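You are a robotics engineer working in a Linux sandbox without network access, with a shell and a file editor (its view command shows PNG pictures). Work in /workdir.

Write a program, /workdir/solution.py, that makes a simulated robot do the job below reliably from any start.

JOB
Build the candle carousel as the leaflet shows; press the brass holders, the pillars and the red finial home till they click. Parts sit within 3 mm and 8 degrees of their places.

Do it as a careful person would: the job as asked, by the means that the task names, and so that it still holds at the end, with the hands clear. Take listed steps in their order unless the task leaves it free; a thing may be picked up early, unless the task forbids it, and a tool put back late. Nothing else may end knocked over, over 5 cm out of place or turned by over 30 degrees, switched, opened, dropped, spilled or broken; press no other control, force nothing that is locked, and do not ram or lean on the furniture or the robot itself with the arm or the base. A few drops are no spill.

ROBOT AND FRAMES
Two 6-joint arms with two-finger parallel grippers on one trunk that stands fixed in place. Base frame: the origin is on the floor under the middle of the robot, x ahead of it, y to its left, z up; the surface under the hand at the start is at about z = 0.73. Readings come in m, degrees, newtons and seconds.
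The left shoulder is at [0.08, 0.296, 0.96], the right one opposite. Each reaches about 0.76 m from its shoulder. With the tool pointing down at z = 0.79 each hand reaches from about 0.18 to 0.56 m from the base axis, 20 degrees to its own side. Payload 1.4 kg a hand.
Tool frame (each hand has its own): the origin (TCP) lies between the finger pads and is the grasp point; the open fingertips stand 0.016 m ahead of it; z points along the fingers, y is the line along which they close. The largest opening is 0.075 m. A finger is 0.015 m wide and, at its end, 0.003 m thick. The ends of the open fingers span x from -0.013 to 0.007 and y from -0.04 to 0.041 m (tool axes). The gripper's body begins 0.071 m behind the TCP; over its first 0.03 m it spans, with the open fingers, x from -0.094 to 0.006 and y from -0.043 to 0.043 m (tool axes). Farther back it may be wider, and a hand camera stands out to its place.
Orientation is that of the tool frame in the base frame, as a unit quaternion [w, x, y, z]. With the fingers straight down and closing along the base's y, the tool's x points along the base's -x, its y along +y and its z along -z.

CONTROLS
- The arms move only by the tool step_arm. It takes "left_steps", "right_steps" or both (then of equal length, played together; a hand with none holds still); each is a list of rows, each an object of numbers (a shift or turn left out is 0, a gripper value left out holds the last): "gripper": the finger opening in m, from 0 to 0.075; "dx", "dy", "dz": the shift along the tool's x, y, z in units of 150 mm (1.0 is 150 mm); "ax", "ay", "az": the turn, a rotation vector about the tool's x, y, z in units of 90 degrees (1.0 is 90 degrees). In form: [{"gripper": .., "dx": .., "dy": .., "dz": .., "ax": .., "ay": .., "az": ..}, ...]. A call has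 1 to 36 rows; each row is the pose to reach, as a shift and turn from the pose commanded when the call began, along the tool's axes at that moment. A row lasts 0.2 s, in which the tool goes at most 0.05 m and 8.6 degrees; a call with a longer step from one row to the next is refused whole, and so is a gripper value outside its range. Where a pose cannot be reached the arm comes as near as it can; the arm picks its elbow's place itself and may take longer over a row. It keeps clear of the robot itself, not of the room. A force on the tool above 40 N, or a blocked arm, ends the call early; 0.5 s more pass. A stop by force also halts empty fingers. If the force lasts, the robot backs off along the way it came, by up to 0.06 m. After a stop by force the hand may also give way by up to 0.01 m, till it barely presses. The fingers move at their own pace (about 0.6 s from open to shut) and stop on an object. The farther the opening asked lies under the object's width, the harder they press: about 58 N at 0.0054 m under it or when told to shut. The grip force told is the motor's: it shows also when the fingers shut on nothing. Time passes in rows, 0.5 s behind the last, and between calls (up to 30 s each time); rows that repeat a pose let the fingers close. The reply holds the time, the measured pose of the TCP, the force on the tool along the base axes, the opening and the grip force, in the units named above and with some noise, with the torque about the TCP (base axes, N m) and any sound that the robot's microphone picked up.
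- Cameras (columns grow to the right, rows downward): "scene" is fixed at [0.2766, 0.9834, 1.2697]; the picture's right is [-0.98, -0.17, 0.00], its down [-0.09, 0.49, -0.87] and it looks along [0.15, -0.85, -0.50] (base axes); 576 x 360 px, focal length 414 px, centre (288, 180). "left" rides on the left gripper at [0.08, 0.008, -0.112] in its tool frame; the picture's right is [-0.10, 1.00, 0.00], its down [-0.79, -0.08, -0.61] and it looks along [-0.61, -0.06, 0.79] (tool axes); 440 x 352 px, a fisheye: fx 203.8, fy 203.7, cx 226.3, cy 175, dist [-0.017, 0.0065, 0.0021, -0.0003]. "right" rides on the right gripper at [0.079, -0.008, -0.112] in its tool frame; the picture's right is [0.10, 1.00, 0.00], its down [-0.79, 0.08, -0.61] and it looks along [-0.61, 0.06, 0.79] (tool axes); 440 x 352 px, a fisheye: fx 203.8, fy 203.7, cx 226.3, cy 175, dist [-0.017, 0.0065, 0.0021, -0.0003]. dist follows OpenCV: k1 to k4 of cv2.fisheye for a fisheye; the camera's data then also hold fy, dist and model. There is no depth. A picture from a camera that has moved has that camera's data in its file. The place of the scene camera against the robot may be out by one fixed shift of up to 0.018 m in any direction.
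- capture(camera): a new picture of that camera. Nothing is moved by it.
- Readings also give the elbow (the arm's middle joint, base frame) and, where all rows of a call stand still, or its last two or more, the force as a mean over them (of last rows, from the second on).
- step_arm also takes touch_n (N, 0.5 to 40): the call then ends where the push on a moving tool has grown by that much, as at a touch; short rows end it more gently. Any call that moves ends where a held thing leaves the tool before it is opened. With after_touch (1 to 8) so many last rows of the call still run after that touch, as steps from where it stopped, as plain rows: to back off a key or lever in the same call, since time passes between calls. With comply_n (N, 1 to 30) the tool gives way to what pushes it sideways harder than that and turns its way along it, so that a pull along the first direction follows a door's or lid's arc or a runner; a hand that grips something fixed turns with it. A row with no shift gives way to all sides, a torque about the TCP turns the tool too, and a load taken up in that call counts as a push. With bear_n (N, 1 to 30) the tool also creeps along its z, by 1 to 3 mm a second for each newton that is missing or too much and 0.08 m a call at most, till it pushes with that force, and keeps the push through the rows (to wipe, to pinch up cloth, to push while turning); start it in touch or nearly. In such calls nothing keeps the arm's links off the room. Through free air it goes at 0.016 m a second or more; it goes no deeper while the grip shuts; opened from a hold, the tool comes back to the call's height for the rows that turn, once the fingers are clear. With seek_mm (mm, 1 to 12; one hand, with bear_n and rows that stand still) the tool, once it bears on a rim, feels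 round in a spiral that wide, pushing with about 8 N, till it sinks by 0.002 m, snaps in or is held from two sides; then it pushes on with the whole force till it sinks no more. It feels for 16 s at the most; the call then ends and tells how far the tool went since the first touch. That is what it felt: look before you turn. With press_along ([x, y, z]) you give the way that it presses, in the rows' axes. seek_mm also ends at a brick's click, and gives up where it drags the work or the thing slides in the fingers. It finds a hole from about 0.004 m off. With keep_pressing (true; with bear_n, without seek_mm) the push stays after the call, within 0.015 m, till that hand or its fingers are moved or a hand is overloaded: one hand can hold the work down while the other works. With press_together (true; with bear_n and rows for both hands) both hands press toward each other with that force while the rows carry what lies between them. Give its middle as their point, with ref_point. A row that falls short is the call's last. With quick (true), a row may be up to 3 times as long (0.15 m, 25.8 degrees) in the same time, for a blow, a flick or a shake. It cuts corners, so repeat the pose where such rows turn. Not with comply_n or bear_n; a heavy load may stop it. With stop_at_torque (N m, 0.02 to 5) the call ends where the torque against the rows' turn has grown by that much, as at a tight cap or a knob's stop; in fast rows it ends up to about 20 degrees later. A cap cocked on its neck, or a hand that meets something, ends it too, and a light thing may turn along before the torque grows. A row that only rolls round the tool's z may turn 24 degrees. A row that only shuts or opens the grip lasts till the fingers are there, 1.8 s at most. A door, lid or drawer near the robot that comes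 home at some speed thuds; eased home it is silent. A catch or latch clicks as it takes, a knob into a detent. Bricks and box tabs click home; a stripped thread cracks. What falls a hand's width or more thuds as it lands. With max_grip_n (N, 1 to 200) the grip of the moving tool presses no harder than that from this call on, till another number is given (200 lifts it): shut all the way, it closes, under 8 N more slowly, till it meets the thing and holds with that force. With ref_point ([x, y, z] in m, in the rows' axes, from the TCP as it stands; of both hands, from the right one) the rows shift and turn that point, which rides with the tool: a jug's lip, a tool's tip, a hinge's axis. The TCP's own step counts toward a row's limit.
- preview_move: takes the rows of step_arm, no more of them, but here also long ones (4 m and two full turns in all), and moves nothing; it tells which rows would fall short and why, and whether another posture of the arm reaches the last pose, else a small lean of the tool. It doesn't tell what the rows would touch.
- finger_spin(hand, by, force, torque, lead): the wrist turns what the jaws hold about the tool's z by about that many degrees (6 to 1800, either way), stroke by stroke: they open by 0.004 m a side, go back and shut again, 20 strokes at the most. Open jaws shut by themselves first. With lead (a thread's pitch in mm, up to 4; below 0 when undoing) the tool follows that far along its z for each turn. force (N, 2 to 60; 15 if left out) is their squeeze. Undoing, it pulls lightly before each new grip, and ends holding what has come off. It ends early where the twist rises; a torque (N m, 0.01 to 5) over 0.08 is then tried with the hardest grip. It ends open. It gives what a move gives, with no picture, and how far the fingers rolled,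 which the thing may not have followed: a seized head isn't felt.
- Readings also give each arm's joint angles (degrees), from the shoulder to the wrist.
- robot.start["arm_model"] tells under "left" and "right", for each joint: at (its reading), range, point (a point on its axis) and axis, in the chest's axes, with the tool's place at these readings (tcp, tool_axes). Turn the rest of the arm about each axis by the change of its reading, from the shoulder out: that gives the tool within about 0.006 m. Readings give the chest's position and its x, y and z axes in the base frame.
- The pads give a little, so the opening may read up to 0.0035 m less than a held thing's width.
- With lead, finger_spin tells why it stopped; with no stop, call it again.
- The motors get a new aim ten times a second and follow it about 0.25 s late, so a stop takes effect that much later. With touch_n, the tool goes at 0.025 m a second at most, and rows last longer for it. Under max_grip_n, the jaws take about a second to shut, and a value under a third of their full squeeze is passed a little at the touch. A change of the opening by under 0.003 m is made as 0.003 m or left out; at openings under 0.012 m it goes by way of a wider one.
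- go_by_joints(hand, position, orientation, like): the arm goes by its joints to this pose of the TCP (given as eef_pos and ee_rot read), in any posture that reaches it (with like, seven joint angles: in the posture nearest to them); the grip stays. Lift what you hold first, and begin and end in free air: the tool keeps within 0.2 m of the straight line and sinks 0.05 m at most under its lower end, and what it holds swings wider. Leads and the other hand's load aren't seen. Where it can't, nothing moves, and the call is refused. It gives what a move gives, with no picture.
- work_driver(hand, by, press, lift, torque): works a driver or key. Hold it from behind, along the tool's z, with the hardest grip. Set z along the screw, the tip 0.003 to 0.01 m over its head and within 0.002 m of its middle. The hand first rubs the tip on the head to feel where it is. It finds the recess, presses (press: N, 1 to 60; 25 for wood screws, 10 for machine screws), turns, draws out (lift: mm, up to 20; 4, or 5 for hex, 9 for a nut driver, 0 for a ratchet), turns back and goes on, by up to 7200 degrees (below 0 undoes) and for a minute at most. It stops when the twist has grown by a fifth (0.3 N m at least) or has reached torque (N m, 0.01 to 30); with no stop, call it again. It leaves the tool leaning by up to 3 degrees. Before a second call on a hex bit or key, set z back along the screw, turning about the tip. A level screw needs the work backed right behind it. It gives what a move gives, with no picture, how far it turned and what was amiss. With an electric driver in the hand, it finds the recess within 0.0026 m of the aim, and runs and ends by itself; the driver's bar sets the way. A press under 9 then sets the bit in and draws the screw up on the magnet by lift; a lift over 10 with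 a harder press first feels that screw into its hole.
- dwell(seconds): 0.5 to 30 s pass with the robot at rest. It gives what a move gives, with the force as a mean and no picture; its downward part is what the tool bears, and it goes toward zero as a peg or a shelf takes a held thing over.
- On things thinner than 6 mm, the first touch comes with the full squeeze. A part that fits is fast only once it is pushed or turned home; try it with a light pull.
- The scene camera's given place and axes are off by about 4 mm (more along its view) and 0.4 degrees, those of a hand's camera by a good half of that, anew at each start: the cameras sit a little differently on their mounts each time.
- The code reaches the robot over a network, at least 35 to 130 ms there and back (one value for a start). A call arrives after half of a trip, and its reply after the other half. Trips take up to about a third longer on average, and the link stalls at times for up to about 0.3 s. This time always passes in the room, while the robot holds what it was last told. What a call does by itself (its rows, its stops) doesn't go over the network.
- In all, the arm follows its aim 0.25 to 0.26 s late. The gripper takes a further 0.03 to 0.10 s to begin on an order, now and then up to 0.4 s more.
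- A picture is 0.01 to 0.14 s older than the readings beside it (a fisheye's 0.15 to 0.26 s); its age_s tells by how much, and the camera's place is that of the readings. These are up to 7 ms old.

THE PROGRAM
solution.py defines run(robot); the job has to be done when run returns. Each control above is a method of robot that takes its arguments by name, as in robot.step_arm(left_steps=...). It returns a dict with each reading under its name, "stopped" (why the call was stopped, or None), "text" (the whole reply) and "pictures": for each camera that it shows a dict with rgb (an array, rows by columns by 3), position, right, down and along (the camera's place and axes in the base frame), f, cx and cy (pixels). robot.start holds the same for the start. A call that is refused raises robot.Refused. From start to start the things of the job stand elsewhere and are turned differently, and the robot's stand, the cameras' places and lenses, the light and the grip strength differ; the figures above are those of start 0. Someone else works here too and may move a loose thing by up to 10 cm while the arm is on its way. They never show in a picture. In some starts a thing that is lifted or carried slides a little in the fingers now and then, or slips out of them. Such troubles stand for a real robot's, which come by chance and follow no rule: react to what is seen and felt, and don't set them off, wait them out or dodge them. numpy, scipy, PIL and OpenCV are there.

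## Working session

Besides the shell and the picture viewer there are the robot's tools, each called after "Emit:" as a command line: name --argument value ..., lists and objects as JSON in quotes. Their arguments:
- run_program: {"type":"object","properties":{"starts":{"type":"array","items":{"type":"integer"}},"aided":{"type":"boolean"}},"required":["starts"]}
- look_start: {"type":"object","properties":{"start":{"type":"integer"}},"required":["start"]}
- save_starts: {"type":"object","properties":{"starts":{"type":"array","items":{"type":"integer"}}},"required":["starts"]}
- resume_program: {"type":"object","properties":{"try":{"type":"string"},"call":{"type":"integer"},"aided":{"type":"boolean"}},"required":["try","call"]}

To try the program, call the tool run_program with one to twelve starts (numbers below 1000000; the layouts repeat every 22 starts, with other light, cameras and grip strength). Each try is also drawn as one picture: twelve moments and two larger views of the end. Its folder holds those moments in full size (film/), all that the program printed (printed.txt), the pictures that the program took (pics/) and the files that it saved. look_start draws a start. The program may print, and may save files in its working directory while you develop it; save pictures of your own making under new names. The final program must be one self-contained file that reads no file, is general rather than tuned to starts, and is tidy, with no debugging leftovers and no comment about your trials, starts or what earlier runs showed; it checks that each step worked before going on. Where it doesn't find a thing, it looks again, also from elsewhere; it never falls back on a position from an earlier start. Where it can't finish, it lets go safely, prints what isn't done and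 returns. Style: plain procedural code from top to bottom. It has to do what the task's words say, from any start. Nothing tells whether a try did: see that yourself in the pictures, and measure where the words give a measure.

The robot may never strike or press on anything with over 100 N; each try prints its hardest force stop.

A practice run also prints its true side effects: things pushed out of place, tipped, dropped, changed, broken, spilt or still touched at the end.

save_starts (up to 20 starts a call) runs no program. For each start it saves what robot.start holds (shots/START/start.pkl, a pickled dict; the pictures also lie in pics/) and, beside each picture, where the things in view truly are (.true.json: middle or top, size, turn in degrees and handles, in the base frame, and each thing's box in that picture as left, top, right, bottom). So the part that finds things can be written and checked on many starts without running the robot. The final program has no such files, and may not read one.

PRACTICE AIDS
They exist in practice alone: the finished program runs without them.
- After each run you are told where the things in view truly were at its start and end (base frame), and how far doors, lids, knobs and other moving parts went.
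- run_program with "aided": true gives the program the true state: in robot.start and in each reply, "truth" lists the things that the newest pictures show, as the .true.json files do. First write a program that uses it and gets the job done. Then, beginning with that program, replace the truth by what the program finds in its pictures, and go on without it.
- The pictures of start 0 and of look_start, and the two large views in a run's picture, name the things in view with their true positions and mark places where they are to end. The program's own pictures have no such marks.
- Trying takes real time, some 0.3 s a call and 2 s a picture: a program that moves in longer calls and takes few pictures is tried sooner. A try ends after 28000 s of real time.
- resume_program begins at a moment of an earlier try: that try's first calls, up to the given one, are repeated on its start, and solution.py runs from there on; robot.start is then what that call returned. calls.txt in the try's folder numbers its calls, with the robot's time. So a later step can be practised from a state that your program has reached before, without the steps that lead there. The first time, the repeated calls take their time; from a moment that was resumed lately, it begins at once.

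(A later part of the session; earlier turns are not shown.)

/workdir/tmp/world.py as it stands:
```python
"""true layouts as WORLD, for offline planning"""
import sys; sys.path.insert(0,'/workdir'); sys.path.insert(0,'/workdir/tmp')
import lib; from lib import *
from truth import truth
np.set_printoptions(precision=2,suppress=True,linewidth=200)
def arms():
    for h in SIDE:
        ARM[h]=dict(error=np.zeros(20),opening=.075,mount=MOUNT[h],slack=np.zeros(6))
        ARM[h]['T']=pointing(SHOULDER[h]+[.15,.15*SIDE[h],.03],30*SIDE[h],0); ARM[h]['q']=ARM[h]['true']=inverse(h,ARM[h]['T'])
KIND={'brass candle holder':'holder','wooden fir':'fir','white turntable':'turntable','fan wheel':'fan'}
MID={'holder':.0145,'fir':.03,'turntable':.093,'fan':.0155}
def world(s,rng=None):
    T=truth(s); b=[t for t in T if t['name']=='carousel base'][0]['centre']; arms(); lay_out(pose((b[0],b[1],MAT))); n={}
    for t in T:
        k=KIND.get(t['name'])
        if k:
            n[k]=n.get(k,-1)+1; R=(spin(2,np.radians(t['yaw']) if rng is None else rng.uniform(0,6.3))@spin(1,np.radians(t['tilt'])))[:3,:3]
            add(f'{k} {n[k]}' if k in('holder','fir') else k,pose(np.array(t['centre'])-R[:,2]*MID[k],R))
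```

```bash
cd /workdir && cat src/85_handle*
```

```text
# ---------------------------------------------------------------- taking a part and laying it down

def opening_for(name):
    return GRIPS[WORLD[name]['kind']][1] / 1000


def holding(hand, name):
    width = GRIPS[WORLD[name]['kind']][0] / 1000
    return max(width - .005, .002) < ARM[hand]['opening'] < width + .011


def raised(T, height):
    return pose(UP * height) @ T


def in_grip(hand, name, shift, rotation):
    """The covariance of a held part's pose: it slides along the pads, and turns most easily about the line between them."""
    T, arm = where(hand), np.eye(6)
    arm[:3, 3:] = np.cross(np.eye(3), where(name)[:3, 3] - apply(T, PAD)).T
    A = arm @ block_diag(T[:3, :3], T[:3, :3])
    return A @ spread((shift, .7, shift), (rotation, 2 * rotation, rotation)) @ A.T


def standoff(hand, name, T):
    """The pose from which the open hand goes straight to the tool pose T."""
    options = np.array([backed(T, distance) for distance in (.045, .055, .07, .085, .1)])
    Q = inverse(hand, options)
    gap = room(hand, Q, hand_balls(opening_for(name)), obstacles(hand, other_arm=False))
    return options[np.argmax(np.minimum(gap, .012) - (leeway(Q) < 1) - 1e-4 * np.arange(len(Q)))]


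def let_go(robot, hand, name, parent):
    """Opens the fingers and draws them back; the part now rides on its new parent."""
    grip(robot, hand, opening_for(name))
    add(name, where(name), parent)
    glide(robot, hand, standoff(hand, name, where(hand)), .014)


def lose(robot, name):
    """Forgets where a part was, and looks for it."""
    near = middle(name)
    say('LOST', name, rel(name))  #D
    del WORLD[name]
    for hand in SIDE:
        if where(hand)[2, 3] < MAT + .12 and room(hand, ARM[hand]['true'][None], own_balls(hand), obstacles(hand))[0] < .02:
            glide(robot, hand, backed(where(hand), .04), .014)
    return survey(robot, near=near)


def widest(hand, name, T):
    """The widest opening with which the hand can safely come to the tool pose T."""
    Q, scene = inverse(hand, np.array([backed(T, distance) for distance in (0, .02, .045)])), obstacles(hand, [name], False)
    openings = opening_for(name) + np.array([.024, .016, .008, 0])
    gap = np.array([room(hand, Q, hand_balls(opening), scene).min() for opening in openings])
    return openings[np.argmax(gap >= min(gap[-1] - .0005, .01))]


def square_up(name, T):
    """Turns the frame of a round part about its axis until the tool pose T closes along its y."""
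    if WORLD[name]['kind'] not in ('crossbar', 'turntable', 'fan'):
        x, y, _ = T[:3, 1] @ where(name)[:3, :3]
        put(name, where(name) @ spin(2, np.arctan2(y, x) - np.pi / 2))


def approach(robot, name, seats, detour):
    """Brings an open hand before a part and has a close look; returns the hand and its pose for the grip, or None."""
    thing, side_looks = WORLD[name], 0
    for _ in range(6):
        cost, hand, T = plan(name, seats, detour)
        say('  plan', name, rel(name), 'cost %.1f' % cost, hand, '' if hand is None else lean_of(inv(where(name)) @ T))  #D
        if hand is None:
            break
        square_up(name, T)
        hold, before = inv(where(name)) @ T, where(name)
        make_room(robot, hand)
        if not go(robot, hand, standoff(hand, name, T), widest(hand, name, T)):
            thing['tried'].append(T)
            continue
        view = look(robot, hand, bare=True)
        found = still_there(name, view) or hidden(name, view) or thing['seat']
        if found and thing['lead'] < .15 and not side_looks:
            side_looks, found, hand = 1, look_closer(robot, name), None
        if not found:
            lose(robot, name)
            break
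        if thing['kind'] in ('turntable', 'crossbar'):
            options = where(name) @ likes(thing['kind']) @ hold
        else:
            options = [pose(where(name)[:3, 3], aligned(before[:3, 2], where(name)[:3, 2]) @ before[:3, :3]) @ hold]
        kept = min(options, key=lambda option: norm(change(T, option)))
        if hand and norm(change(T, kept) * [1, 1, 1, .08, .08, .08]) < .018:
            if strain(hand, name, kept, .04) + min(choose(hand, name, hold[None], seats, detour)[0][0], TUMBLE) < cost + 1:
                return hand, kept
    return None, None


def regard(hand, name, views):
    """Measures a held part anew, from several guesses at how it has turned between the pads."""
    pad = where(hand) @ pose(PAD)
    turns = range(-180, 180, 20) if WORLD[name]['kind'] in ('holder', 'fir', 'finial') else range(-30, 31, 15)
    before = where(name)
    examine(name, views, pad @ spin(1, np.radians(turns)) @ inv(pad) @ before, in_grip(hand, name, 4, 4))
    if WORLD[name]['lead'] < .04 and angle(before[:3, 2], where(name)[:3, 2]) > 25:
        put(name, before)


def take(robot, name, seats, detour):
    """Grips a part, and lifts it unless it is already in its seat; returns the hand that has it, or None."""
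    thing = WORLD[name]
    hand, T = approach(robot, name, seats, detour)
    if hand is None:
        return None
    thing['tried'].append(T)
    hold = inv(where(name)) @ T
    if norm(change(where(hand), standoff(hand, name, T)) * [1, 1, 1, .08, .08, .08]) > .006:
        glide(robot, hand, standoff(hand, name, T), .014)
    glide(robot, hand, backed(T, .002))
    view = look(robot, hand)
    start = where(name)  #D
    share = fit({name: spread((1.5, 1.5, .7), 1.5)}, [view] + thing['views'][:1])
    total, area = cover(name, [view], [evidence(view, (name,))])
    say('  at', name, 'share %.2f cover %.2f' % (share, total / (area + 30)), mm(change(start, where(name))).round(1), 'miss', (apply(inv(T), apply(where(hand), PAD)) - PAD) * 1000)  #D
    if area > 60 and total < 0 and share < .3:
        lose(robot, name)
        return None
    settle(robot, hand, PAD, apply(where(name) @ hold, PAD), np.full(3, .0016), 3)
    opening = min(ARM[hand]['opening'], WIDE)
    grip(robot, hand, 0)
    if not holding(hand, name):
        say('  MISSED', name, ARM[hand]['opening'])  #D
        grip(robot, hand, opening)
        lose(robot, name)
        return None
    G = inv(where(hand)) @ where(name)
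    G[1, 3] -= apply(G, apply(hold, PAD))[1]
    add(name, where(hand) @ G, hand)
    thing['views'] = []
    if not thing['seat']:
        thing['tried'] = []
        glide(robot, hand, raised(where(hand), .04))
    view = look(robot, hand, touched=bool(thing['seat']))
    share = fit({name: in_grip(hand, name, 2.5, 4)}, [view], wide=True) if holding(hand, name) else 1
    if share < .5:
        regard(hand, name, [view])
    say('  held', name, 'opening %.1f share %.2f' % (ARM[hand]['opening'] * 1000, share), 'moved', mm(change(G, thing['T'])).round(1), lean_of(inv(thing['T'])))  #D
    rekeep(1)  #D
    return hand


def lay_down(robot, hand, name, goal):
    """Puts the part down at a rest on the mat."""
    if not go(robot, hand, raised(goal @ inv(WORLD[name]['T']), .025)):
        return False
    view = look(robot, hand)
    if not holding(hand, name):
        return False
    fit({name: in_grip(hand, name, 1.5, 2.5)}, [view], wide=True)
    glide(robot, hand, raised(goal @ inv(WORLD[name]['T']), .002), .005)
    low = goal[2, 3] + resting(WORLD[name]['kind'], where(name)[:3, :3]) - resting(WORLD[name]['kind'], goal[:3, :3])
    settle(robot, hand, WORLD[name]['T'][:3, 3], np.r_[where(name)[:2, 3], low + .0005], np.array([.01, .01, .001]), 2)
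    let_go(robot, hand, name, None)
    say('  laid', name, rel(name))  #D
    if not still_there(name, look(robot, hand)):
        lose(robot, name)
    return True


# ---------------------------------------------------------------- seating a part

SNAPS = ('holder', 'pillar', 'finial')
FLEX = np.array([900, 600, 900, 300, 300, 300])


def seat_pose(seat):
    parent, place = seat
    return where(parent) @ pose(np.array(place) / 1000)


def offset(name, seat):
    return apply(inv(seat_pose(seat)), where(name)[:3, 3])


def follow_turntable(views, turning=True):
    """The seated turntable turns at a breath, and leans in its bearing until the crossbar holds it."""
    lean = .3 if WORLD.get('crossbar', {}).get('seated') else 2.5
    fit({'turntable': spread((.3, .3, .1), (lean, lean, .1))}, views, wide=True)
    if turning:
        face_holes('turntable', views, 120)
        fit({'turntable': spread((.3, .3, .1), (lean / 3, lean / 3, 5))}, views)


def follow_base(views):
    """Searches more widely for a base that is not where it was."""
    before, share = where('base'), fit({'base': spread((.5, .5, .01), (.01, .01, .3))}, views)
    if share < .3:
        found = [fit({'base': spread((reach, reach, .01), (.01, .01, 5))}, views, wide=True) for reach in (25, 15, 5)][-1]
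        say('   BASE share %.2f -> %.2f' % (share, found), mm(change(before, where('base'))).round(1))  #D
        if found < share + .2:
            put('base', before)


def measure(robot, hand, name, seat, touched=False):
    """Measures the held part and its seat with both cameras."""
    views = [look(robot, h, touched=touched) for h in (hand, OTHER[hand])]
    if touched:
        follow_base(views)
    free = {name: in_grip(hand, name, 1.5, 2.5), 'base': spread((1, 1, .01), (.01, .01, 1.5))}
    if seat[0] == 'turntable' or WORLD[name]['kind'] == 'crossbar':
        follow_turntable(views, WORLD[name]['kind'] == 'fir')
        free['turntable'] = spread((.3, .3, .1), (.5, .5, 3))
    free.update({view['hand']: view['cov'] + spread(1.5, .3) for view in views})
    share = fit(free, views, wide=touched)
    if share < .35:
        regard(hand, name, views)
        share = fit(free, views)
    rekeep(2)  #D
    say('   measure %.2f' % share, 'off', (offset(name, seat) * 1000).round(1), 'tilt', D((inv(seat_pose(seat)) @ where(name))[:2, 2]).round(1), 'F', ARM[hand]['force'].round(0), 'TT', D(where('turntable')[:2, 2]).round(1) if 'turntable' in free else '')  #D


def squared(name, seat, height):
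    """The held part's pose when it is set square above its seat."""
    T, R = seat_pose(seat), where(name)[:3, :3]
    if WORLD[name]['kind'] == 'crossbar':
        R = where('base')[:3, :3] @ spin(2, np.pi * (R[:, 1] @ where('base')[:3, 1] < 0))[:3, :3]
    else:
        R = aligned(R[:, 2], T[:3, 2]) @ R
    return pose(apply(T, UP * height), R)


def aim(robot, hand, name, seat, entry, aside):
    """Sets the part just above where it enters, such that a turn of the shoulder alone lands it there; returns that height."""
    tip = WORLD[name]['T'][:3, 3]
    arc = jacobian(hand, ARM[hand]['true'], where(name)[:3, 3])[:3, 1]
    for _ in range(2):
        height = np.clip(offset(name, seat)[2] - entry, .001, .005)
        settle(robot, hand, tip, apply(seat_pose(seat), UP * entry) + aside + arc * height / arc[2], np.array([.0004, .0004, .002]), 3)
    height = offset(name, seat)[2] - entry
    say('   aimed', ((where(name)[:3, 3] - arc * height / arc[2] - apply(seat_pose(seat), UP * entry)) * 1000)[:2].round(1), 'from %.1f' % (height * 1000))  #D
    return height


def loading(hand, q, point):
    """By how much the motors' aims must lead for each newton with which a point of the tool is to press straight down."""
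    return -jacobian(hand, q, point)[2] * (1 / STIFFNESS + 1 / FLEX)


def push(robot, hand, name, drop, depth, forces, count, vigour=.2):
    """Lands the part from the height `drop`, then pushes it down by `depth` with a growing force while the wrist wobbles."""
    arm, shoulder_only = ARM[hand], np.eye(6)[1]
    J, load = jacobian(hand, arm['true'], where(name)[:3, 3])[:3], loading(hand, arm['true'], where(name)[:3, 3])
    start, land = arm['q'] + arm['sag'] + shoulder_only * arm['lag'], -shoulder_only * max(drop, 0) / J[2, 1]
    Q = [start + land * f for f in np.linspace(0, 1, 5)] if drop > 0 else []
    if depth > .008:
        sink = inverse(hand, raised(where(hand), -depth)) - arm['true']
        start = start + (1 - shoulder_only) * arm['lag'] * np.clip(sink / np.radians(1), -1, 1)
    else:
        ease_of = np.diag([.01, 1, .05, 1, 1, .05])
        sink = ease_of @ J.T @ np.linalg.solve(J @ ease_of @ J.T + 1e-4 * np.eye(3), -UP * depth)
    for i, (f, force) in enumerate(zip(np.linspace(0, 1, count), np.linspace(*forces, count))):
        swing = (1.6 * arm['lag'] + vigour * min(force, 10) * norm(J.T) / STIFFNESS) * (i < count - 1)
        wobble = swing * [0, 0, 0, np.cos(i * np.pi / 2), np.sin(i * np.pi / 2), 0]
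        Q.append(start + land + sink * f + force * load + wobble)
    done = command(robot, hand, np.array(Q))
    say('   pushed %.0f N' % forces[1], 'reads', (offset_now(name) * 1000).round(1), 'F', arm['force'].round(0))  #D
    relax(robot, hand)
    return done


def relax(robot, hand):
    """Takes the load off the arm where it is."""
    arm = ARM[hand]
    command(robot, hand, np.linspace(arm['aim'], arm['q'] + arm['sag'] - .5 * np.eye(6)[1] * arm['lag'], 4)[1:])


def rims(kind, seat):
    """The rims that a part meets on its way down: for each, the seat to aim at, and its height above that."""
    entry, spindle = GRIPS[kind][3] / 1000, ('turntable', (0, 0, 135 - SPINDLE))
    return [(spindle, entry), (spindle, .019), (seat, .014)] if kind == 'crossbar' else [(seat, entry)]


def rims_passed(name, seat):
    inside = norm(offset(name, rims(WORLD[name]['kind'], seat)[0][0])[:2]) < .011
    return sum(inside and offset(name, place)[2] < entry - .0022 for place, entry in rims(WORLD[name]['kind'], seat))


def enter(robot, hand, name, seat):
    """Works the part past each rim on its way; tells whether it did. It is never lifted back over a rim."""
    kind, landed = WORLD[name]['kind'], None
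    stages = rims(kind, seat)
    for attempt in range(6 + 4 * len(stages)):
        stage = rims_passed(name, seat)
        if stage == len(stages) or not holding(hand, name):
            break
        place, entry = stages[stage]
        vigour = min(.2 + .15 * attempt, .7) if kind in ('holder', 'pillar') else .2
        if landed == stage and offset(name, place)[2] < entry - .0003 and entry < .05:
            landed = None
            push(robot, hand, name, 0, .003, (3, 8), 12, (vigour + .2) / 2)
        else:
            glide(robot, hand, squared(name, place, entry + (.001 if stage == 2 else .005)) @ inv(WORLD[name]['T']))
            measure(robot, hand, name, seat)
            if rims_passed(name, seat) > stage:
                continue
            landed, aside = stage, RNG.standard_normal(3) * [.0007, .0007, 0] * (attempt > 1 + stage)
            push(robot, hand, name, aim(robot, hand, name, place, entry, aside), .003, (0, 1.5) if entry > .05 else (1, 4), 16, vigour)
        measure(robot, hand, name, seat, True)
    return holding(hand, name) and rims_passed(name, seat) == len(stages)


def lower(robot, hand, name, seat):
    """Lets an entered part down to its seat, as far as it goes with little force."""
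    for attempt in range(3):
        height = offset(name, seat)[2]
        if height < .0015 + .0005 * attempt or not holding(hand, name):
            return
        push(robot, hand, name, 0, height, (1, 3 + 2 * attempt), int(8 + 500 * height))
        measure(robot, hand, name, seat, True)


def clicked():
    return any('snap' in sound or 'click' in sound for sound in SOUNDS)


def press(robot, hand, name):
    """Presses harder and harder until the part clicks."""
    WORLD[name]['presses'] += 1
    for forces in ((2, 9), (6, 15), (10, 21), (14, 27), (18, 32))[:3 + WORLD[name]['presses']]:
        if clicked() or not holding(hand, name) or not push(robot, hand, name, 0, .003, forces, 9):
            return


def surroundings(name, seat):
    """Points around the place where a part meets its seat."""
    entry = GRIPS[WORLD[name]['kind']][3] / 1000
    return apply(seat_pose(seat), np.array([(x, y, entry + z) for x, y in ((.01, 0), (-.01, 0), (0, .01), (0, -.01)) for z in (.002, .012, .03)]))


def inspect(robot, hand, name, seat):
    """Measures a part that was let go in its seat; returns the share of its edges that were found."""
    kind, last, results = WORLD[name]['kind'], np.clip(offset(name, seat)[2], 0, .06), []
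    views = [look(robot, h, touched=True) for h in (hand, OTHER[hand])]
    for height in [0] + [last] * int(last > .003):
        put(name, squared(name, seat, height))
        if seat[0] == 'turntable' or kind == 'turntable':
            follow_turntable(views, kind in ('fir', 'turntable'))
        results.append((fit({name: spread((1, 1, 3), 2)}, views, wide=True), where(name)))
    share, T = max(results, key=lambda result: result[0])
    put(name, T)
    rekeep(2)  #D
    say('  SEATED?', name, 'click', clicked(), 'share %.2f' % share, 'off', (offset(name, seat) * 1000).round(1), 'tilt', D((inv(seat_pose(seat)) @ where(name))[:2, 2]).round(1))  #D
    audit(views)  #D
    return share


def check(robot, hand, name, seat):
    """Finds out whether a part that was let go is home, only part of the way in, or gone."""
    thing, snaps = WORLD[name], WORLD[name]['kind'] in SNAPS
    share = inspect(robot, hand, name, seat)
    if not (snaps and clicked()) and (share < .4 or offset(name, seat)[2] > .0022 or snaps):
        X = surroundings(name, seat)
        watch(robot, OTHER[hand], X, X.mean(0) - (where(hand) @ ARM[hand]['mount'])[:3, 3])
        share = inspect(robot, hand, name, seat)
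    home = offset(name, seat)[2] < (.001 if snaps else .0025) and (not snaps or thing['presses'] > 1)
    if snaps and clicked() or share > .28 and norm(offset(name, seat)[:2]) < .008:
        thing.update(seat=seat, seated=home or snaps and clicked(), lead=1)
        if snaps and thing['seated']:
            put(name, squared(name, seat, 0))
    else:
        lose(robot, name)


def insert(robot, hand, name, seat, goal):
    """Puts the held part into its seat, lets go and checks it. A part that does not get in stays in the hand."""
    thing, other, kind = WORLD[name], OTHER[hand], WORLD[name]['kind']
    entry, T, X = GRIPS[kind][3] / 1000, goal @ inv(thing['T']), surroundings(name, seat)
    NOW['seat'] = seat  #D
    if not thing['seat'] and not go(robot, hand, raised(T, entry + .014)):
        return
    q = inverse(hand, T)
    ahead = [q, q + 7 * loading(hand, q, goal[:3, 3]), inverse(hand, backed(T, .05))]
    watch(robot, other, X, X.mean(0) - (where(hand) @ ARM[hand]['mount'])[:3, 3], ahead)
    if not holding(hand, name):
        return
    SOUNDS.clear()
    measure(robot, hand, name, seat, True)
    now = squared(name, seat, 0) @ inv(thing['T'])
    if not rims_passed(name, seat) and norm(change(T, now) * [1, 1, 1, .08, .08, .08]) > .012 and strain(hand, name, now, entry) > 6:
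        say('  hold changed', lean_of(inv(thing['T'])))  #D
        return
    if not enter(robot, hand, name, seat):
        if holding(hand, name) and not rims_passed(name, seat):
            thing['seat'] = None
            glide(robot, hand, raised(where(hand), max(entry + .014 - offset(name, seat)[2], .005)))
            return
    elif kind in SNAPS:
        park(robot, other)
        press(robot, hand, name)
    else:
        lower(robot, hand, name, seat)
    let_go(robot, hand, name, seat[0])
    check(robot, hand, name, seat)
```

```bash
cd /workdir; cat exp/debug.py exp/full.py exp/modes.py build.py tmp/tv.sh tmp/ed.py
```

```text
import pickle,time,os
np.set_printoptions(precision=2,suppress=True,linewidth=200)
D=np.degrees; rad=np.radians
LOG=[]; NOW=dict(t=0,tag='',file=None,quiet=False)
def mm(x): return np.r_[x[:3]*1000,D(x[3:])]
def say(*a):
    if NOW['file']: print('%4.0f/%d'%(NOW['t'],len(LOG)),*a,file=NOW['file'],flush=True)
    elif not NOW['quiet']: print(*a)
def heard(hand,r):
    NOW['t']=r['time']; x=[l for l in r['text'].split('\n') if l.strip() and not l.startswith(('left_','right_','chest','time')) and 'joints allow' not in l and 'stops so far' not in l]
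    if x or r['stopped']: say('   !!',hand,r['stopped'],x,'F',ARM[hand]['force'])
def keep(view,tag=''):
    slim={n:{k:v for k,v in t.items() if k!='views'}|{'views':[]} for n,t in WORLD.items()}
    LOG.append(dict(tag=tag,view={k:(v.astype(np.uint8) if k=='image' else v) for k,v in view.items() if k!='colours'},world=pickle.loads(pickle.dumps(slim)),arm=pickle.loads(pickle.dumps(ARM))))
    if NOW['file'] and len(LOG)>3: flush(len(LOG)-4)
    return view
def flush(i):
    if LOG[i] is not None:
        with open('log.pkl','ab') as f: pickle.dump(LOG[i],f)
        LOG[i]=None
MOVES=[]
def record(hand,before,Q,reply):
    import sys
    f=sys._getframe(2); tags=[]
    while f and len(tags)<4: tags.append(f.f_code.co_name); f=f.f_back
    MOVES.append(dict(hand=hand,tags=tags,q0=before['q'],aim0=before['aim'],lag=before['lag'],sag=before['sag'],kick=before['kick'],Q=Q,q1=ARM[hand]['q'],F=ARM[hand]['force'],stopped=reply['stopped'],t=reply['time'],load=[t['kind'] for t in WORLD.values() if t['parent']==hand]))
def rekeep(n):
    for l in LOG[-n:]:
        l['world']=pickle.loads(pickle.dumps({n:{k:v for k,v in t.items() if k!='views'}|{'views':[]} for n,t in WORLD.items()}))
        l['view']['T']=where(l['view']['hand'])@ARM[l['view']['hand']]['mount']
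def dump():
    for i in range(len(LOG)): flush(i)
    pickle.dump(MOVES,open('moves.pkl','wb'))
cv2.setNumThreads(1)
_look=look
def look(robot,hand,bare=False,touched=False):
    T0=where(hand); b0=where('base'); v=keep(_look(robot,hand,bare,touched),hand); x=mm(change(T0,where(hand))); b=mm(change(b0,where('base')))[[0,1,5]]
    if v['fit']<.4 or norm(x[:3])>4 or norm(b)>1: say('   look',hand,'fit %.2f'%v['fit'],'innov',x.round(1),'base',b.round(1))
    return v
def rel(name): 
    T=inv(where('kit'))@where(name); return '%s t%.0f h%.0f'%((T[:3,3]*1000).round(),angle(T[:3,2],UP),D(np.arctan2(T[1,2],T[0,2])))
def lean_of(G): return 'lean %.0f/%.0f at %s'%(D(np.arctan2(-G[2,0],-G[2,2])),D(np.arcsin(G[2,1])),(apply(G,PAD)*1000).round())
def offset_now(name): return offset(name,NOW['seat'])
def checkpoint(tag):
    if NOW['file']:
        w={n:dict(t,views=[{k:(x.astype(np.uint8) if k=='image' else x) for k,x in v.items() if k!='colours'} for v in t['views']]) for n,t in WORLD.items()}
        pickle.dump((w,ARM,RNG.bit_generator.state),open('state_%d.pkl'%NOW['calls'],'wb')); say('== call',NOW['calls'],tag)
def load_state(path):
    w,a,r=pickle.load(open(path,'rb')); WORLD.clear(); WORLD.update(w); ARM.update(a); RNG.bit_generator.state=r
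    for t in WORLD.values():
        for v in t['views']:
            v['image']=v['image'].astype(np.float32); g=np.log(cv2.GaussianBlur(v['image'],(0,0),.6)+10); v['colours']=np.dstack([g[...,0]-g[...,1],g[...,1]-g[...,2],g.mean(2)])
class Counted:
    def __init__(s,r): s.r=r; s.start=r.start; s.Refused=r.Refused
    def __getattr__(s,k):
        def f(**kw):
            NOW['calls']+=1; return getattr(s.r,k)(**kw)
        return f
NOW['calls']=0

def audit(views):
    out=[]
    for n,t in WORLD.items():
        if t['seated'] and t['kind'] not in ('holder','pillar'):
            total,area=cover(n,views,[evidence(v,(n,)) for v in views]); out.append('%s %.2f/%.0f'%(n.replace(' ',''),total/(area+30),area))
    if out: say('   audit',' '.join(out))
_run=run
RESUME=None
def run(robot):
    import traceback
    NOW['file']=open('trace.txt','w'); t=time.time(); robot=Counted(robot)
    try:
        if RESUME: load_state(RESUME); NOW['calls']=int(RESUME.split('_')[-1][:-4]); assemble(robot)
        else: _run(robot)
    except Exception: say(traceback.format_exc()); print(traceback.format_exc()[-600:])
    dump(); print('seated',sum(t['seated'] for t in WORLD.values()),'of 17; robot time %.0f'%NOW['t'],'cpu %.0f'%time.process_time(),'wall %.0f'%(time.time()-t))
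import re
_m=re.search(r'start(\d+)',os.getcwd()); START=int(_m.group(1)) if _m else -1
MODES={}
_build=build
def build(robot,kind):
    only=[v for k,v in MODES.items() if START in k]
    if START<0 and kind=='holder': print(os.getcwd())
    if only and kind not in only[0]: return True
    return _build(robot,kind)
import glob,sys,re
src=''.join(open(f).read() for f in sorted(glob.glob('/workdir/src/*.py')))
dbg=open('/workdir/exp/debug.py').read()
open('/workdir/lib.py','w').write(src+dbg)
if sys.argv[1:]==['final']:
    out=''.join(l for l in src.splitlines(True) if not l.rstrip().endswith('#D')).replace(' as refusal:',':')
else: out=src+dbg+''.join(open(f).read() if f.endswith('.py') else f+'\n' if '=' in f else 'RESUME=%r\n'%glob.glob('/workdir/runs/%s*/state_%s.pkl'%tuple(f.split(':')))[0] for f in sys.argv[1:])
open('/workdir/solution.py','w').write(out.rstrip()+'\n')
#!/bin/bash
# tv.sh RUN START_PATTERN [END_PATTERN] [width]
f=$(ls -d /workdir/runs/$1* | head -1)/trace.txt
awk -v a="$2" -v b="${3:-ZZZZ}" '$0~b{if(f)exit} $0~a{f=1} f' $f | awk '/hardest press/{match($0,/so far: [0-9]+/); k=substr($0,RSTART,RLENGTH); if(k==last && $0!~/heard|force|block|left the/) next; last=k} {print}' | grep -v "== call\|audit\|look .* fit" | tr -s ' ' | cut -c1-${4:-125}
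def sub(f,a,b):
    import glob
    f=glob.glob('/workdir/src/'+f+'*')[0] if '/' not in f else f
    s=open(f).read(); assert s.count(a)==1,(f,s.count(a),a); open(f,'w').write(s.replace(a,b))

def swap(f,name,new):
    import glob,re
    f=glob.glob('/workdir/src/'+f+'*')[0]; s=open(f).read()
    m=re.search(r'^def %s\(.*?(?=\n\n\n|\Z)'%name,s,re.S|re.M); assert m,name
    open(f,'w').write(s[:m.start()]+new.strip('\n')+s[m.end():])
```

```bash
cd /workdir && for f in tmp/g3.py tmp/g5.py tmp/g6.py; do echo "## $f"; cat $f; done; cat tmp/mv.py; wc -l tmp/sim.py
```

```text
## tmp/g3.py
import sys,pickle,glob; sys.path.insert(0,'/workdir')
from lib import *
from scipy.optimize import least_squares
rows=pickle.load(open('tmp/moves029.pkl','rb'))
W=np.array([1.2,.9,1])*9.8
# per-arm lag from drives
LAG={}
for key in sorted({(m['run'],m['hand']) for m in rows}):
    S0=[m for m in rows if (m['run'],m['hand'])==key and m['tags'][0]=='drive' and m['last'] and not m['stopped'] and len(m['Q'])>4]; out=[]
    for j in range(6):
        S=[m for m in S0 if abs(m['q1'][j]-m['q0'][j])>rad(2) and (np.sign(np.diff(m['Q'][-5:,j]))==np.sign(m['q1'][j]-m['q0'][j])).all()]
        w=np.sign([m['q1'][j]-m['q0'][j] for m in S]); e=D(np.array([m['Q'][-1,j]-m['q1'][j] for m in S]))*w-(j==1)*.15*np.abs(np.array([m['g'][:,1]@W for m in S]))
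        a,b=np.median(e[w>0]),np.median(e[w<0]); out.append(((a+b)/2,(a-b)/2))
    LAG[key]=np.array(out)
print('lag',np.mean(list(LAG.values()),0).T,'sd',np.std(list(LAG.values()),0).T)
print(np.corrcoef(np.array([v[:,0] for v in LAG.values()]).T).round(1))
N=[m for m in rows if m['tags'][0]=='nudge' and len(m['Q'])==3]
pickle.dump((LAG,N),open('tmp/nudges.pkl','wb'))
for j in range(5):
    R=[]
    for m in N:
        p=D(m['Q'][1,j]-m['q0'][j]); fin=D(m['Q'][2,j]-m['Q'][0,j])
        if abs(m['Q'][1,j]-m['Q'][0,j])<1e-6: continue
        L,s=LAG[m['run'],m['hand']][j]; tau=abs(m['g'][:,1]@W); L=L+(j==1)*.15*tau; w=np.sign(p)
        others=np.abs(D(m['Q'][1]-m['Q'][0]))>1e-4
        R.append(((p-s)*w,L,D(m['q1'][j]-m['q0'][j])*w,abs(fin),tau,others.sum(),w,D(m['q0'][2]),abs(D(m['kick'][j]))))
    R=np.array(R); small=R[:,3]<R[:,1]*.9; A,L,got,fin,tau,no,w,q3,kick=R[small].T
    print('j%d'%(j+1),'pulses',small.sum(),'current err sd %.2f'%np.std(got-fin),'mean %.2f'%np.mean(got-fin))
    for nm,f,x0 in [('L',lambda x:np.maximum(x[0]*(A-x[1]*L-x[2]),0),[.4,1.5,0]),('L+tau',lambda x:np.maximum((x[0]+x[3]*(tau-7))*(A-x[1]*L-x[2]),0),[.4,1.5,0,0]),
                    ('soft',lambda x:(x[0]+x[4]*(tau-7))*x[3]*np.log1p(np.exp((A-x[1]*L-x[2])/x[3])),[.4,1.5,0,.3,0]),
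                    ('soft+fin',lambda x:(x[0]+x[4]*(tau-7))*x[3]*np.log1p(np.exp((A-x[1]*L-x[2]+x[5]*fin+x[6]*w)/x[3])),[.4,1.5,0,.3,0,0,0])]:
        r=least_squares(lambda x:f(x)-got,x0,loss='soft_l1',f_scale=.1); print('    ',nm,r.x.round(3),'sd %.3f mad %.3f'%(np.std(r.fun),1.48*np.median(np.abs(r.fun))))
    A,L,got,fin,tau,no,w,q3,kick=R[~small].T
    if len(A): print('     big n',len(A),'got-(fin-L) pct',np.percentile(got-(fin-L),[5,25,50,75,95]))
# cross coupling: joints that were not pulsed
for j in range(6):
    x=np.array([(D(m['q1'][j]-m['q0'][j]),D(m['q0'][2]))+tuple(np.abs(m['Q'][1]-m['Q'][0])>1e-6) for m in N if abs(m['Q'][1,j]-m['Q'][0,j])<1e-6])
    print('idle j%d'%(j+1),'sd %.3f'%x[:,0].std(),'by pulsed joint',[round(x[x[:,2+k]>0,0].std(),2) if (x[:,2+k]>0).any() else 0 for k in range(5)],'stretched %.2f'%x[x[:,1]<55,0].std())
## tmp/g5.py
import sys,pickle,glob; sys.path.insert(0,'/workdir')
from lib import *
LAG,N=pickle.load(open('tmp/nudges.pkl','rb')); W=np.array([1.2,.9,1])*9.8
im=np.full((900,1500,3),255,np.uint8)
for r,j in enumerate((1,3,4)):
  for m in N:
    if abs(m['Q'][1,j]-m['Q'][0,j])<1e-6 or 'crossbar' in m['load']: continue
    p=D(m['Q'][1,j]-m['q0'][j]); fin=D(m['Q'][2,j]-m['Q'][0,j]); w=np.sign(p)
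    L,s=LAG[m['run'],m['hand']][j]; g=m['g'].T@W; tau=abs(g[1]); L=L+(j==1)*.15*tau
    if abs(fin)>.9*L: continue
    c=int(np.searchsorted([50,62,85,115],D(m['q0'][2])))
    x=((p-s)*w-1.5*L); y=D(m['q1'][j]-m['q0'][j])*w
    cv2.circle(im,(int(c*300+60+x*80),int(r*300+240-y*110)),2,(0,0,255) if w>0 else (255,0,0),-1)
  for c in range(5):
    cv2.line(im,(c*300,r*300+240),(c*300+290,r*300+240),(0,0,0)); cv2.line(im,(c*300+60,r*300),(c*300+60,r*300+290),(0,0,0))
    for k in (1,2): cv2.line(im,(c*300+60+80*k,r*300+235),(c*300+60+80*k,r*300+245),(0,0,0)); cv2.line(im,(c*300+55,r*300+240-110*k),(c*300+65,r*300+240-110*k),(0,0,0))
    cv2.putText(im,'j%d q3 %s'%(j+1,['<50','50-62','62-85','85-115','>115'][c]),(c*300+80,r*300+20),0,.5,(0,0,0))
cv2.imwrite('tmp/a.png',im)
## tmp/g6.py
import sys,pickle,glob,collections; sys.path.insert(0,'/workdir')
from lib import *
from scipy.optimize import least_squares
LAG,N=pickle.load(open('tmp/nudges.pkl','rb')); W=np.array([1.2,.9,1])*9.8
for j in (0,1,3,4):
  C=collections.Counter(); T=collections.Counter(); R=[]
  for m in N:
    if abs(m['Q'][1,j]-m['Q'][0,j])<1e-6: continue
    p=D(m['Q'][1,j]-m['q0'][j]); fin=D(m['Q'][2,j]-m['Q'][0,j]); w=np.sign(p)
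    L,s=LAG[m['run'],m['hand']][j]; g=m['g'].T@W; tau=abs(g[1]); L=L+(j==1)*.15*tau
    if abs(fin)>.9*L: continue
    x=((p-s)*w-1.5*L); y=D(m['q1'][j]-m['q0'][j])*w; k=(m['run'][-2:],m['hand'][0],m['tags'][2],''.join(m['load']))
    T[k]+=1
    if x>.7 and y<.2*x: C[k]+=1
    else: R.append((x,y,L,tau-7,w,abs(g[j]),w*g[j]))
  print('j%d'%(j+1),[(' '.join(k),c,T[k]) for k,c in C.most_common(9)])
  x,y,L,tau,w,ga,wg=np.array(R).T
  for nm,f,x0 in [('plain',lambda p:p[0]*p[2]*np.logaddexp(0,(x-p[1])/p[2]),[.5,0,.2]),('all',lambda p:(p[0]+p[3]*tau)*p[2]*np.logaddexp(0,(x-p[1]-p[4]*w-p[5]*(L-L.mean())-p[6]*(ga-ga.mean())*(j>1)-p[7]*wg*(j>1))/p[2]),[.5,0,.2,0,0,0,0,0])]:
      r=least_squares(lambda p:f(p)-y,x0,loss='soft_l1',f_scale=.08); print('    ',nm,r.x.round(2),'sd %.3f mad %.3f'%(np.std(r.fun),1.48*np.median(np.abs(r.fun))))
"mv.py RUN t0 t1 logidx name: moves in a time span"
import sys,pickle,glob; sys.path.insert(0,'/workdir/tmp')
from show import *
run,t0,t1,idx=sys.argv[1],float(sys.argv[2]),float(sys.argv[3]),int(sys.argv[4])
L=load(run); M=pickle.load(open(glob.glob(f'/workdir/runs/{run}*/moves.pkl')[0],'rb')); restore(L[idx]); first=True
for m in M:
    if t0<=m['t']<=t1:
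        h=m['hand']; off=ARM[h]['true']-ARM[h]['q']
        if first: print('q',D(m['q0']).round(1),'lag',D(m['lag']).round(2),'sag',D(m['sag']).round(2),'kick',D(m['kick']).round(2)); first=False
        big=m['Q'][np.abs(m['Q']-m['q0']).argmax(0),range(6)]
        print('%.0f'%m['t'],h[0],m['tags'][0][:5],m['tags'][1][:6],'aim',D(m['Q'][-1]-m['q0']).round(1),'peak' if m['tags'][0]=='nudge' else '',D(big-m['q0']).round(1) if m['tags'][0]=='nudge' else '','got',D(m['q1']-m['q0']).round(2),'mm',mm(change(forward(h,m['q0']+off),forward(h,m['q1']+off)))[:3].round(1),'F',m['F'].round(),'gap %.0f'%(1000*room(h,(m['q1']+off)[None],hand_balls(ARM[h]['opening']),obstacles(h))[0]))
94 tmp/sim.py
```

```bash
cd /workdir && cat tmp/sim.py; ls runs | tail -15; df -h . | tail -1
```

```text
"""sim.py START [slip chance] [kinds]: offline stand-in (rendered pictures, crude contact) to exercise the logic of solution.py"""
import sys,os,pickle,importlib.util,time; sys.path.insert(0,'/workdir/tmp')
os.environ['OMP_NUM_THREADS']=os.environ['OPENBLAS_NUM_THREADS']='1'
from world import *; import lib as W
N=int(sys.argv[1]); SLIP=float(sys.argv[2]) if len(sys.argv)>2 else 0; rng=np.random.default_rng(N)
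d=f'/workdir/tmp/sim/sim_start{N}'; os.system(f'rm -rf {d}; mkdir -p {d}'); os.chdir(d)
spec=importlib.util.spec_from_file_location('S','/workdir/solution.py'); S=importlib.util.module_from_spec(spec); spec.loader.exec_module(S); S.calibrate=lambda *a:None
S.checkpoint=lambda tag:None; S.flush=lambda i:S.LOG.__setitem__(i,None)
if len(sys.argv)>3:
    b=S.build; S.build=lambda robot,kind: b(robot,kind) if kind in sys.argv[3] else True
world(N%22,rng); TRUE=WORLD
def rest(n,xy,t,h):
    k=TRUE[n]['kind']; R=spin(2,h)@spin(1,rad(t)); m=R[:3,:3]@SHAPES[k][0]['middle']
    z=[z for z,ok in grounds(np.r_[xy,0][None]) if ok[0]] or [TABLE]
    add(n,pose(np.r_[xy-m[:2],z[-1]+resting(k,R[:3,:3])])@R)
def clear(n,gap=.004):
    b=load_balls(TRUE[n]['kind']); X=apply(where(n),b[:,:3])
    return min((distance(x,X)-b[:,3]).min() for x in bodies(('seen','solid'),[n]) if x['colour']!='mat')>gap
def scatter_part(n,xy,r):
    for i in range(300):
        p=xy+rng.normal(0,r+i*.0005,2); k=apply(inv(where('kit')),np.r_[p,0])
        rest(n,p,rng.choice([t for t in RESTS[TRUE[n]['kind']] if t not in(180,108)][int(TRUE[n]['kind'] in('pillar','candle','turntable')):]),rng.uniform(0,6.3))
        if clear(n) and -.2<k[0]<.1 and abs(k[1])<.38: return
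for n in list(TRUE):
    if TRUE[n]['kind'] in('holder','fir','turntable'):
        t=angle(where(n)[:3,2],UP)
        if t>20:
            xy=middle(n)[:2]; t=min(RESTS[TRUE[n]['kind']],key=lambda r:abs(r-t))
            if n=='turntable': xy=apply(where(n),[0,0,.093])[:2]+[0,.063*np.sin(rad(t))]; rest(n,xy,t,-np.pi/2); continue
            rest(n,xy,t,rng.uniform(0,6.3))
for n,xy in(('holder 3',(-120,190)),('finial',(-120,-340))):
    if n not in TRUE: add(n,np.eye(4)); scatter_part(n,in_kit(*xy)[:2,3],.04)
class R:
    class Refused(Exception): pass
    def __init__(s):
        s.start=pickle.load(open(f'/workdir/shots/{N%22}/start.pkl','rb')); s.t=0; s.q={}; s.aim={}; s.open={h:.075 for h in SIDE}; s.held={h:None for h in SIDE}; s.home=set()
        for h in SIDE: s.q[h]=s.aim[h]=read_joints(s.start,h)
        s.off={h:rng.normal(0,.012,6) for h in SIDE}; s.start=dict(s.start,**s.reply()); s.pic=s.start['pictures']
        y,x=np.mgrid[:230,:440]; s.uv=np.column_stack([x.ravel(),y.ravel()])
    def T(s,h,q=None): return forward(h,(s.q[h] if q is None else q)+s.off[h])
    def reply(s,text='',stopped=None):
        r=dict(time=s.t,text=text,stopped=stopped)
        for h in SIDE:
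            q=D(s.q[h]); g=-SIDE[h]; T=forward(h,s.q[h]); ARM[h]['T']=s.T(h)
            r.update({h+'_joint angles':[g*q[0],q[1],0,q[2],q[3],g*q[4]+90,g*q[5]],h+'_eef_pos':T[:3,3],h+'_ee_rot':np.roll(Rotation.from_matrix(T[:3,:3]).as_quat(),1),h+'_opening':s.open[h],h+'_wrist_force':[0,0,0]})
        return r
    def capture(s,camera):
        v=develop(s.pic[camera]); v['T']=s.T(camera)@MOUNT[camera]; eye=v['T'][:3,3]; Dd=rays(v,s.uv); sc=bodies(VISIBLE); best=np.full(len(Dd),np.inf); col=np.tile(MATERIALS['room'][:3],(len(Dd),1))
        for b in sc:
            t=hit(b,eye,Dd); i=np.nonzero(t<best)[0]; best[i]=t[i]; col[i]=MATERIALS[b['colour']][:3]
            Y=apply(inv(b['T']),eye+Dd[i]*t[i,None])
            for x,y,z,r in b['holes']: col[i[(np.hypot(Y[:,0]-x,Y[:,1]-y)<r)&(abs(Y[:,2]-z)<1e-4)],2]-=.9
        g=col[:,2]+np.log(170)-(col[:,0]-col[:,1])/3; im=np.zeros((352,440,3),np.float32)
        im[:230]=(np.exp(np.column_stack([g+col[:,0],g,g-col[:,1]]))-10).reshape(230,440,3)
        return dict(pictures={camera:dict(s.pic[camera],rgb=np.clip(cv2.GaussianBlur(im,(0,0),.6)+rng.normal(0,1.5,im.shape),0,255).astype(np.uint8))})
    def dwell(s,seconds): s.t+=seconds; return s.reply()
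    def preview_move(s,**kw): return s.reply()
    def go_by_joints(s,hand,position,orientation,like): s.aim[hand]=s.q[hand]; return s.reply()
    def seats(s,k): return [x for x in free_seats(k) if x[0]=='base' or TRUE['turntable']['seated']]
    def step_arm(s,quick=False,max_grip_n=None,**kw):
        (h,rows_),=kw.items(); h=h[:-6]; T0=forward(h,s.aim[h]); text=''; lag=rad([.35,1.4,1,1.2,.7,.5]); s.t+=.5
        for w in rows_:
            s.t+=.2; s.aim[h]=inverse(h,T0@pose(np.array([w['dx'],w['dy'],w['dz']])*.15,turn(np.array([w['ax'],w['ay'],w['az']])*np.pi/2)))
            q=np.clip(s.q[h],s.aim[h]-lag,s.aim[h]+lag); n=s.held[h]
            if n and not TRUE[n]['seated']:
                k=TRUE[n]['kind']; P0=s.T(h)@TRUE[n]['T']; P=s.T(h,q)@TRUE[n]['T']; entry=GRIPS[k][3]/1000
                for seat in s.seats(k):
                    o=seat_pose(seat)[:3,3]; a,b=P0[:3,3]-o,P[:3,3]-o
                    if norm(a[:2])<.012 and b[2]<entry and -.003<a[2]<entry+.03 and P0[2,2]>.95:
                        inside=a[2]<entry-.001 or norm(a[:2]+(b-a)[:2]*(a[2]-entry)/(a[2]-b[2]+1e-9))<.0017
                        if k in SNAPS and inside and (s.aim[h]-s.q[h])@(L:=loading(h,s.q[h],o))/(L@L)>12+hash((N,int(o[0]*1e4),int(o[1]*1e4)))%17 and n not in s.home: s.home.add(n); text+='heard: snap\n'
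                        z=max(b[2],.003*(k in SNAPS and n not in s.home)) if inside else entry
                        P=pose(o+[0,0,z] if inside else np.r_[P0[:2,3],o[2]+z],P0[:3,:3]); q=inverse(h,P@inv(TRUE[n]['T']))-s.off[h]; break
                else:
                    if P[2,3]>.79 and rng.random()<SLIP*travel(q,s.q[h]):
                        s.held[h]=None; scatter_part(n,P[:2,3],.03); s.aim[h]=s.q[h]; S.say('SIM dropped',n,rel(n)); return s.reply('the held thing left the tool','the held thing left the tool')
            s.q[h]=q; ARM[h]['T']=s.T(h)
            if 'gripper' in w:
                if w['gripper']>0:
                    s.open[h]=w['gripper']
                    if n:
                        s.held[h]=None; P=where(n); k=TRUE[n]['kind']; seat=TRUE[n]['seat'] or min(s.seats(k),key=lambda x:norm(offset(n,x)),default=None)
                        if seat and norm(offset(n,seat)[:2])<.012 and offset(n,seat)[2]<.06:
                            add(n,squared(n,seat,0 if k not in SNAPS else offset(n,seat)[2]),seat[0])
                            if k not in SNAPS or n in s.home: TRUE[n].update(seat=seat,seated=True)
                        else: rest(n,middle(n)[:2],min(RESTS[k],key=lambda r:abs(r-angle(P[:3,2],UP))),np.arctan2(P[1,2],P[0,2])) if k not in('fan','crossbar','turntable') else add(n,P)
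                elif not n:
                    s.open[h]=0
                    for m,t in TRUE.items():
                        if t['kind'] in GRIPS:
                            b=load_balls(t['kind']); X=apply(inv(s.T(h))@where(m),b[:,:3])-PAD
                            if (norm(X*[1,.5,1])<.013).any(): s.held[h]=m; s.open[h]=GRIPS[t['kind']][0]/1000-.001; add(m,where(m),h); break
        return s.reply(text)
S.run(R()); print(N,'truly seated',sum(t['seated'] for t in TRUE.values()))
026_start41
027_start6
028_start6
029_start44
029_start48
029_start49
029_start52
029_start53
029_start54
029_start56
029_start59
029_start60
029_start61
029_start64
029_start65
/dev/vda        252G   11G   71G  13% /
```

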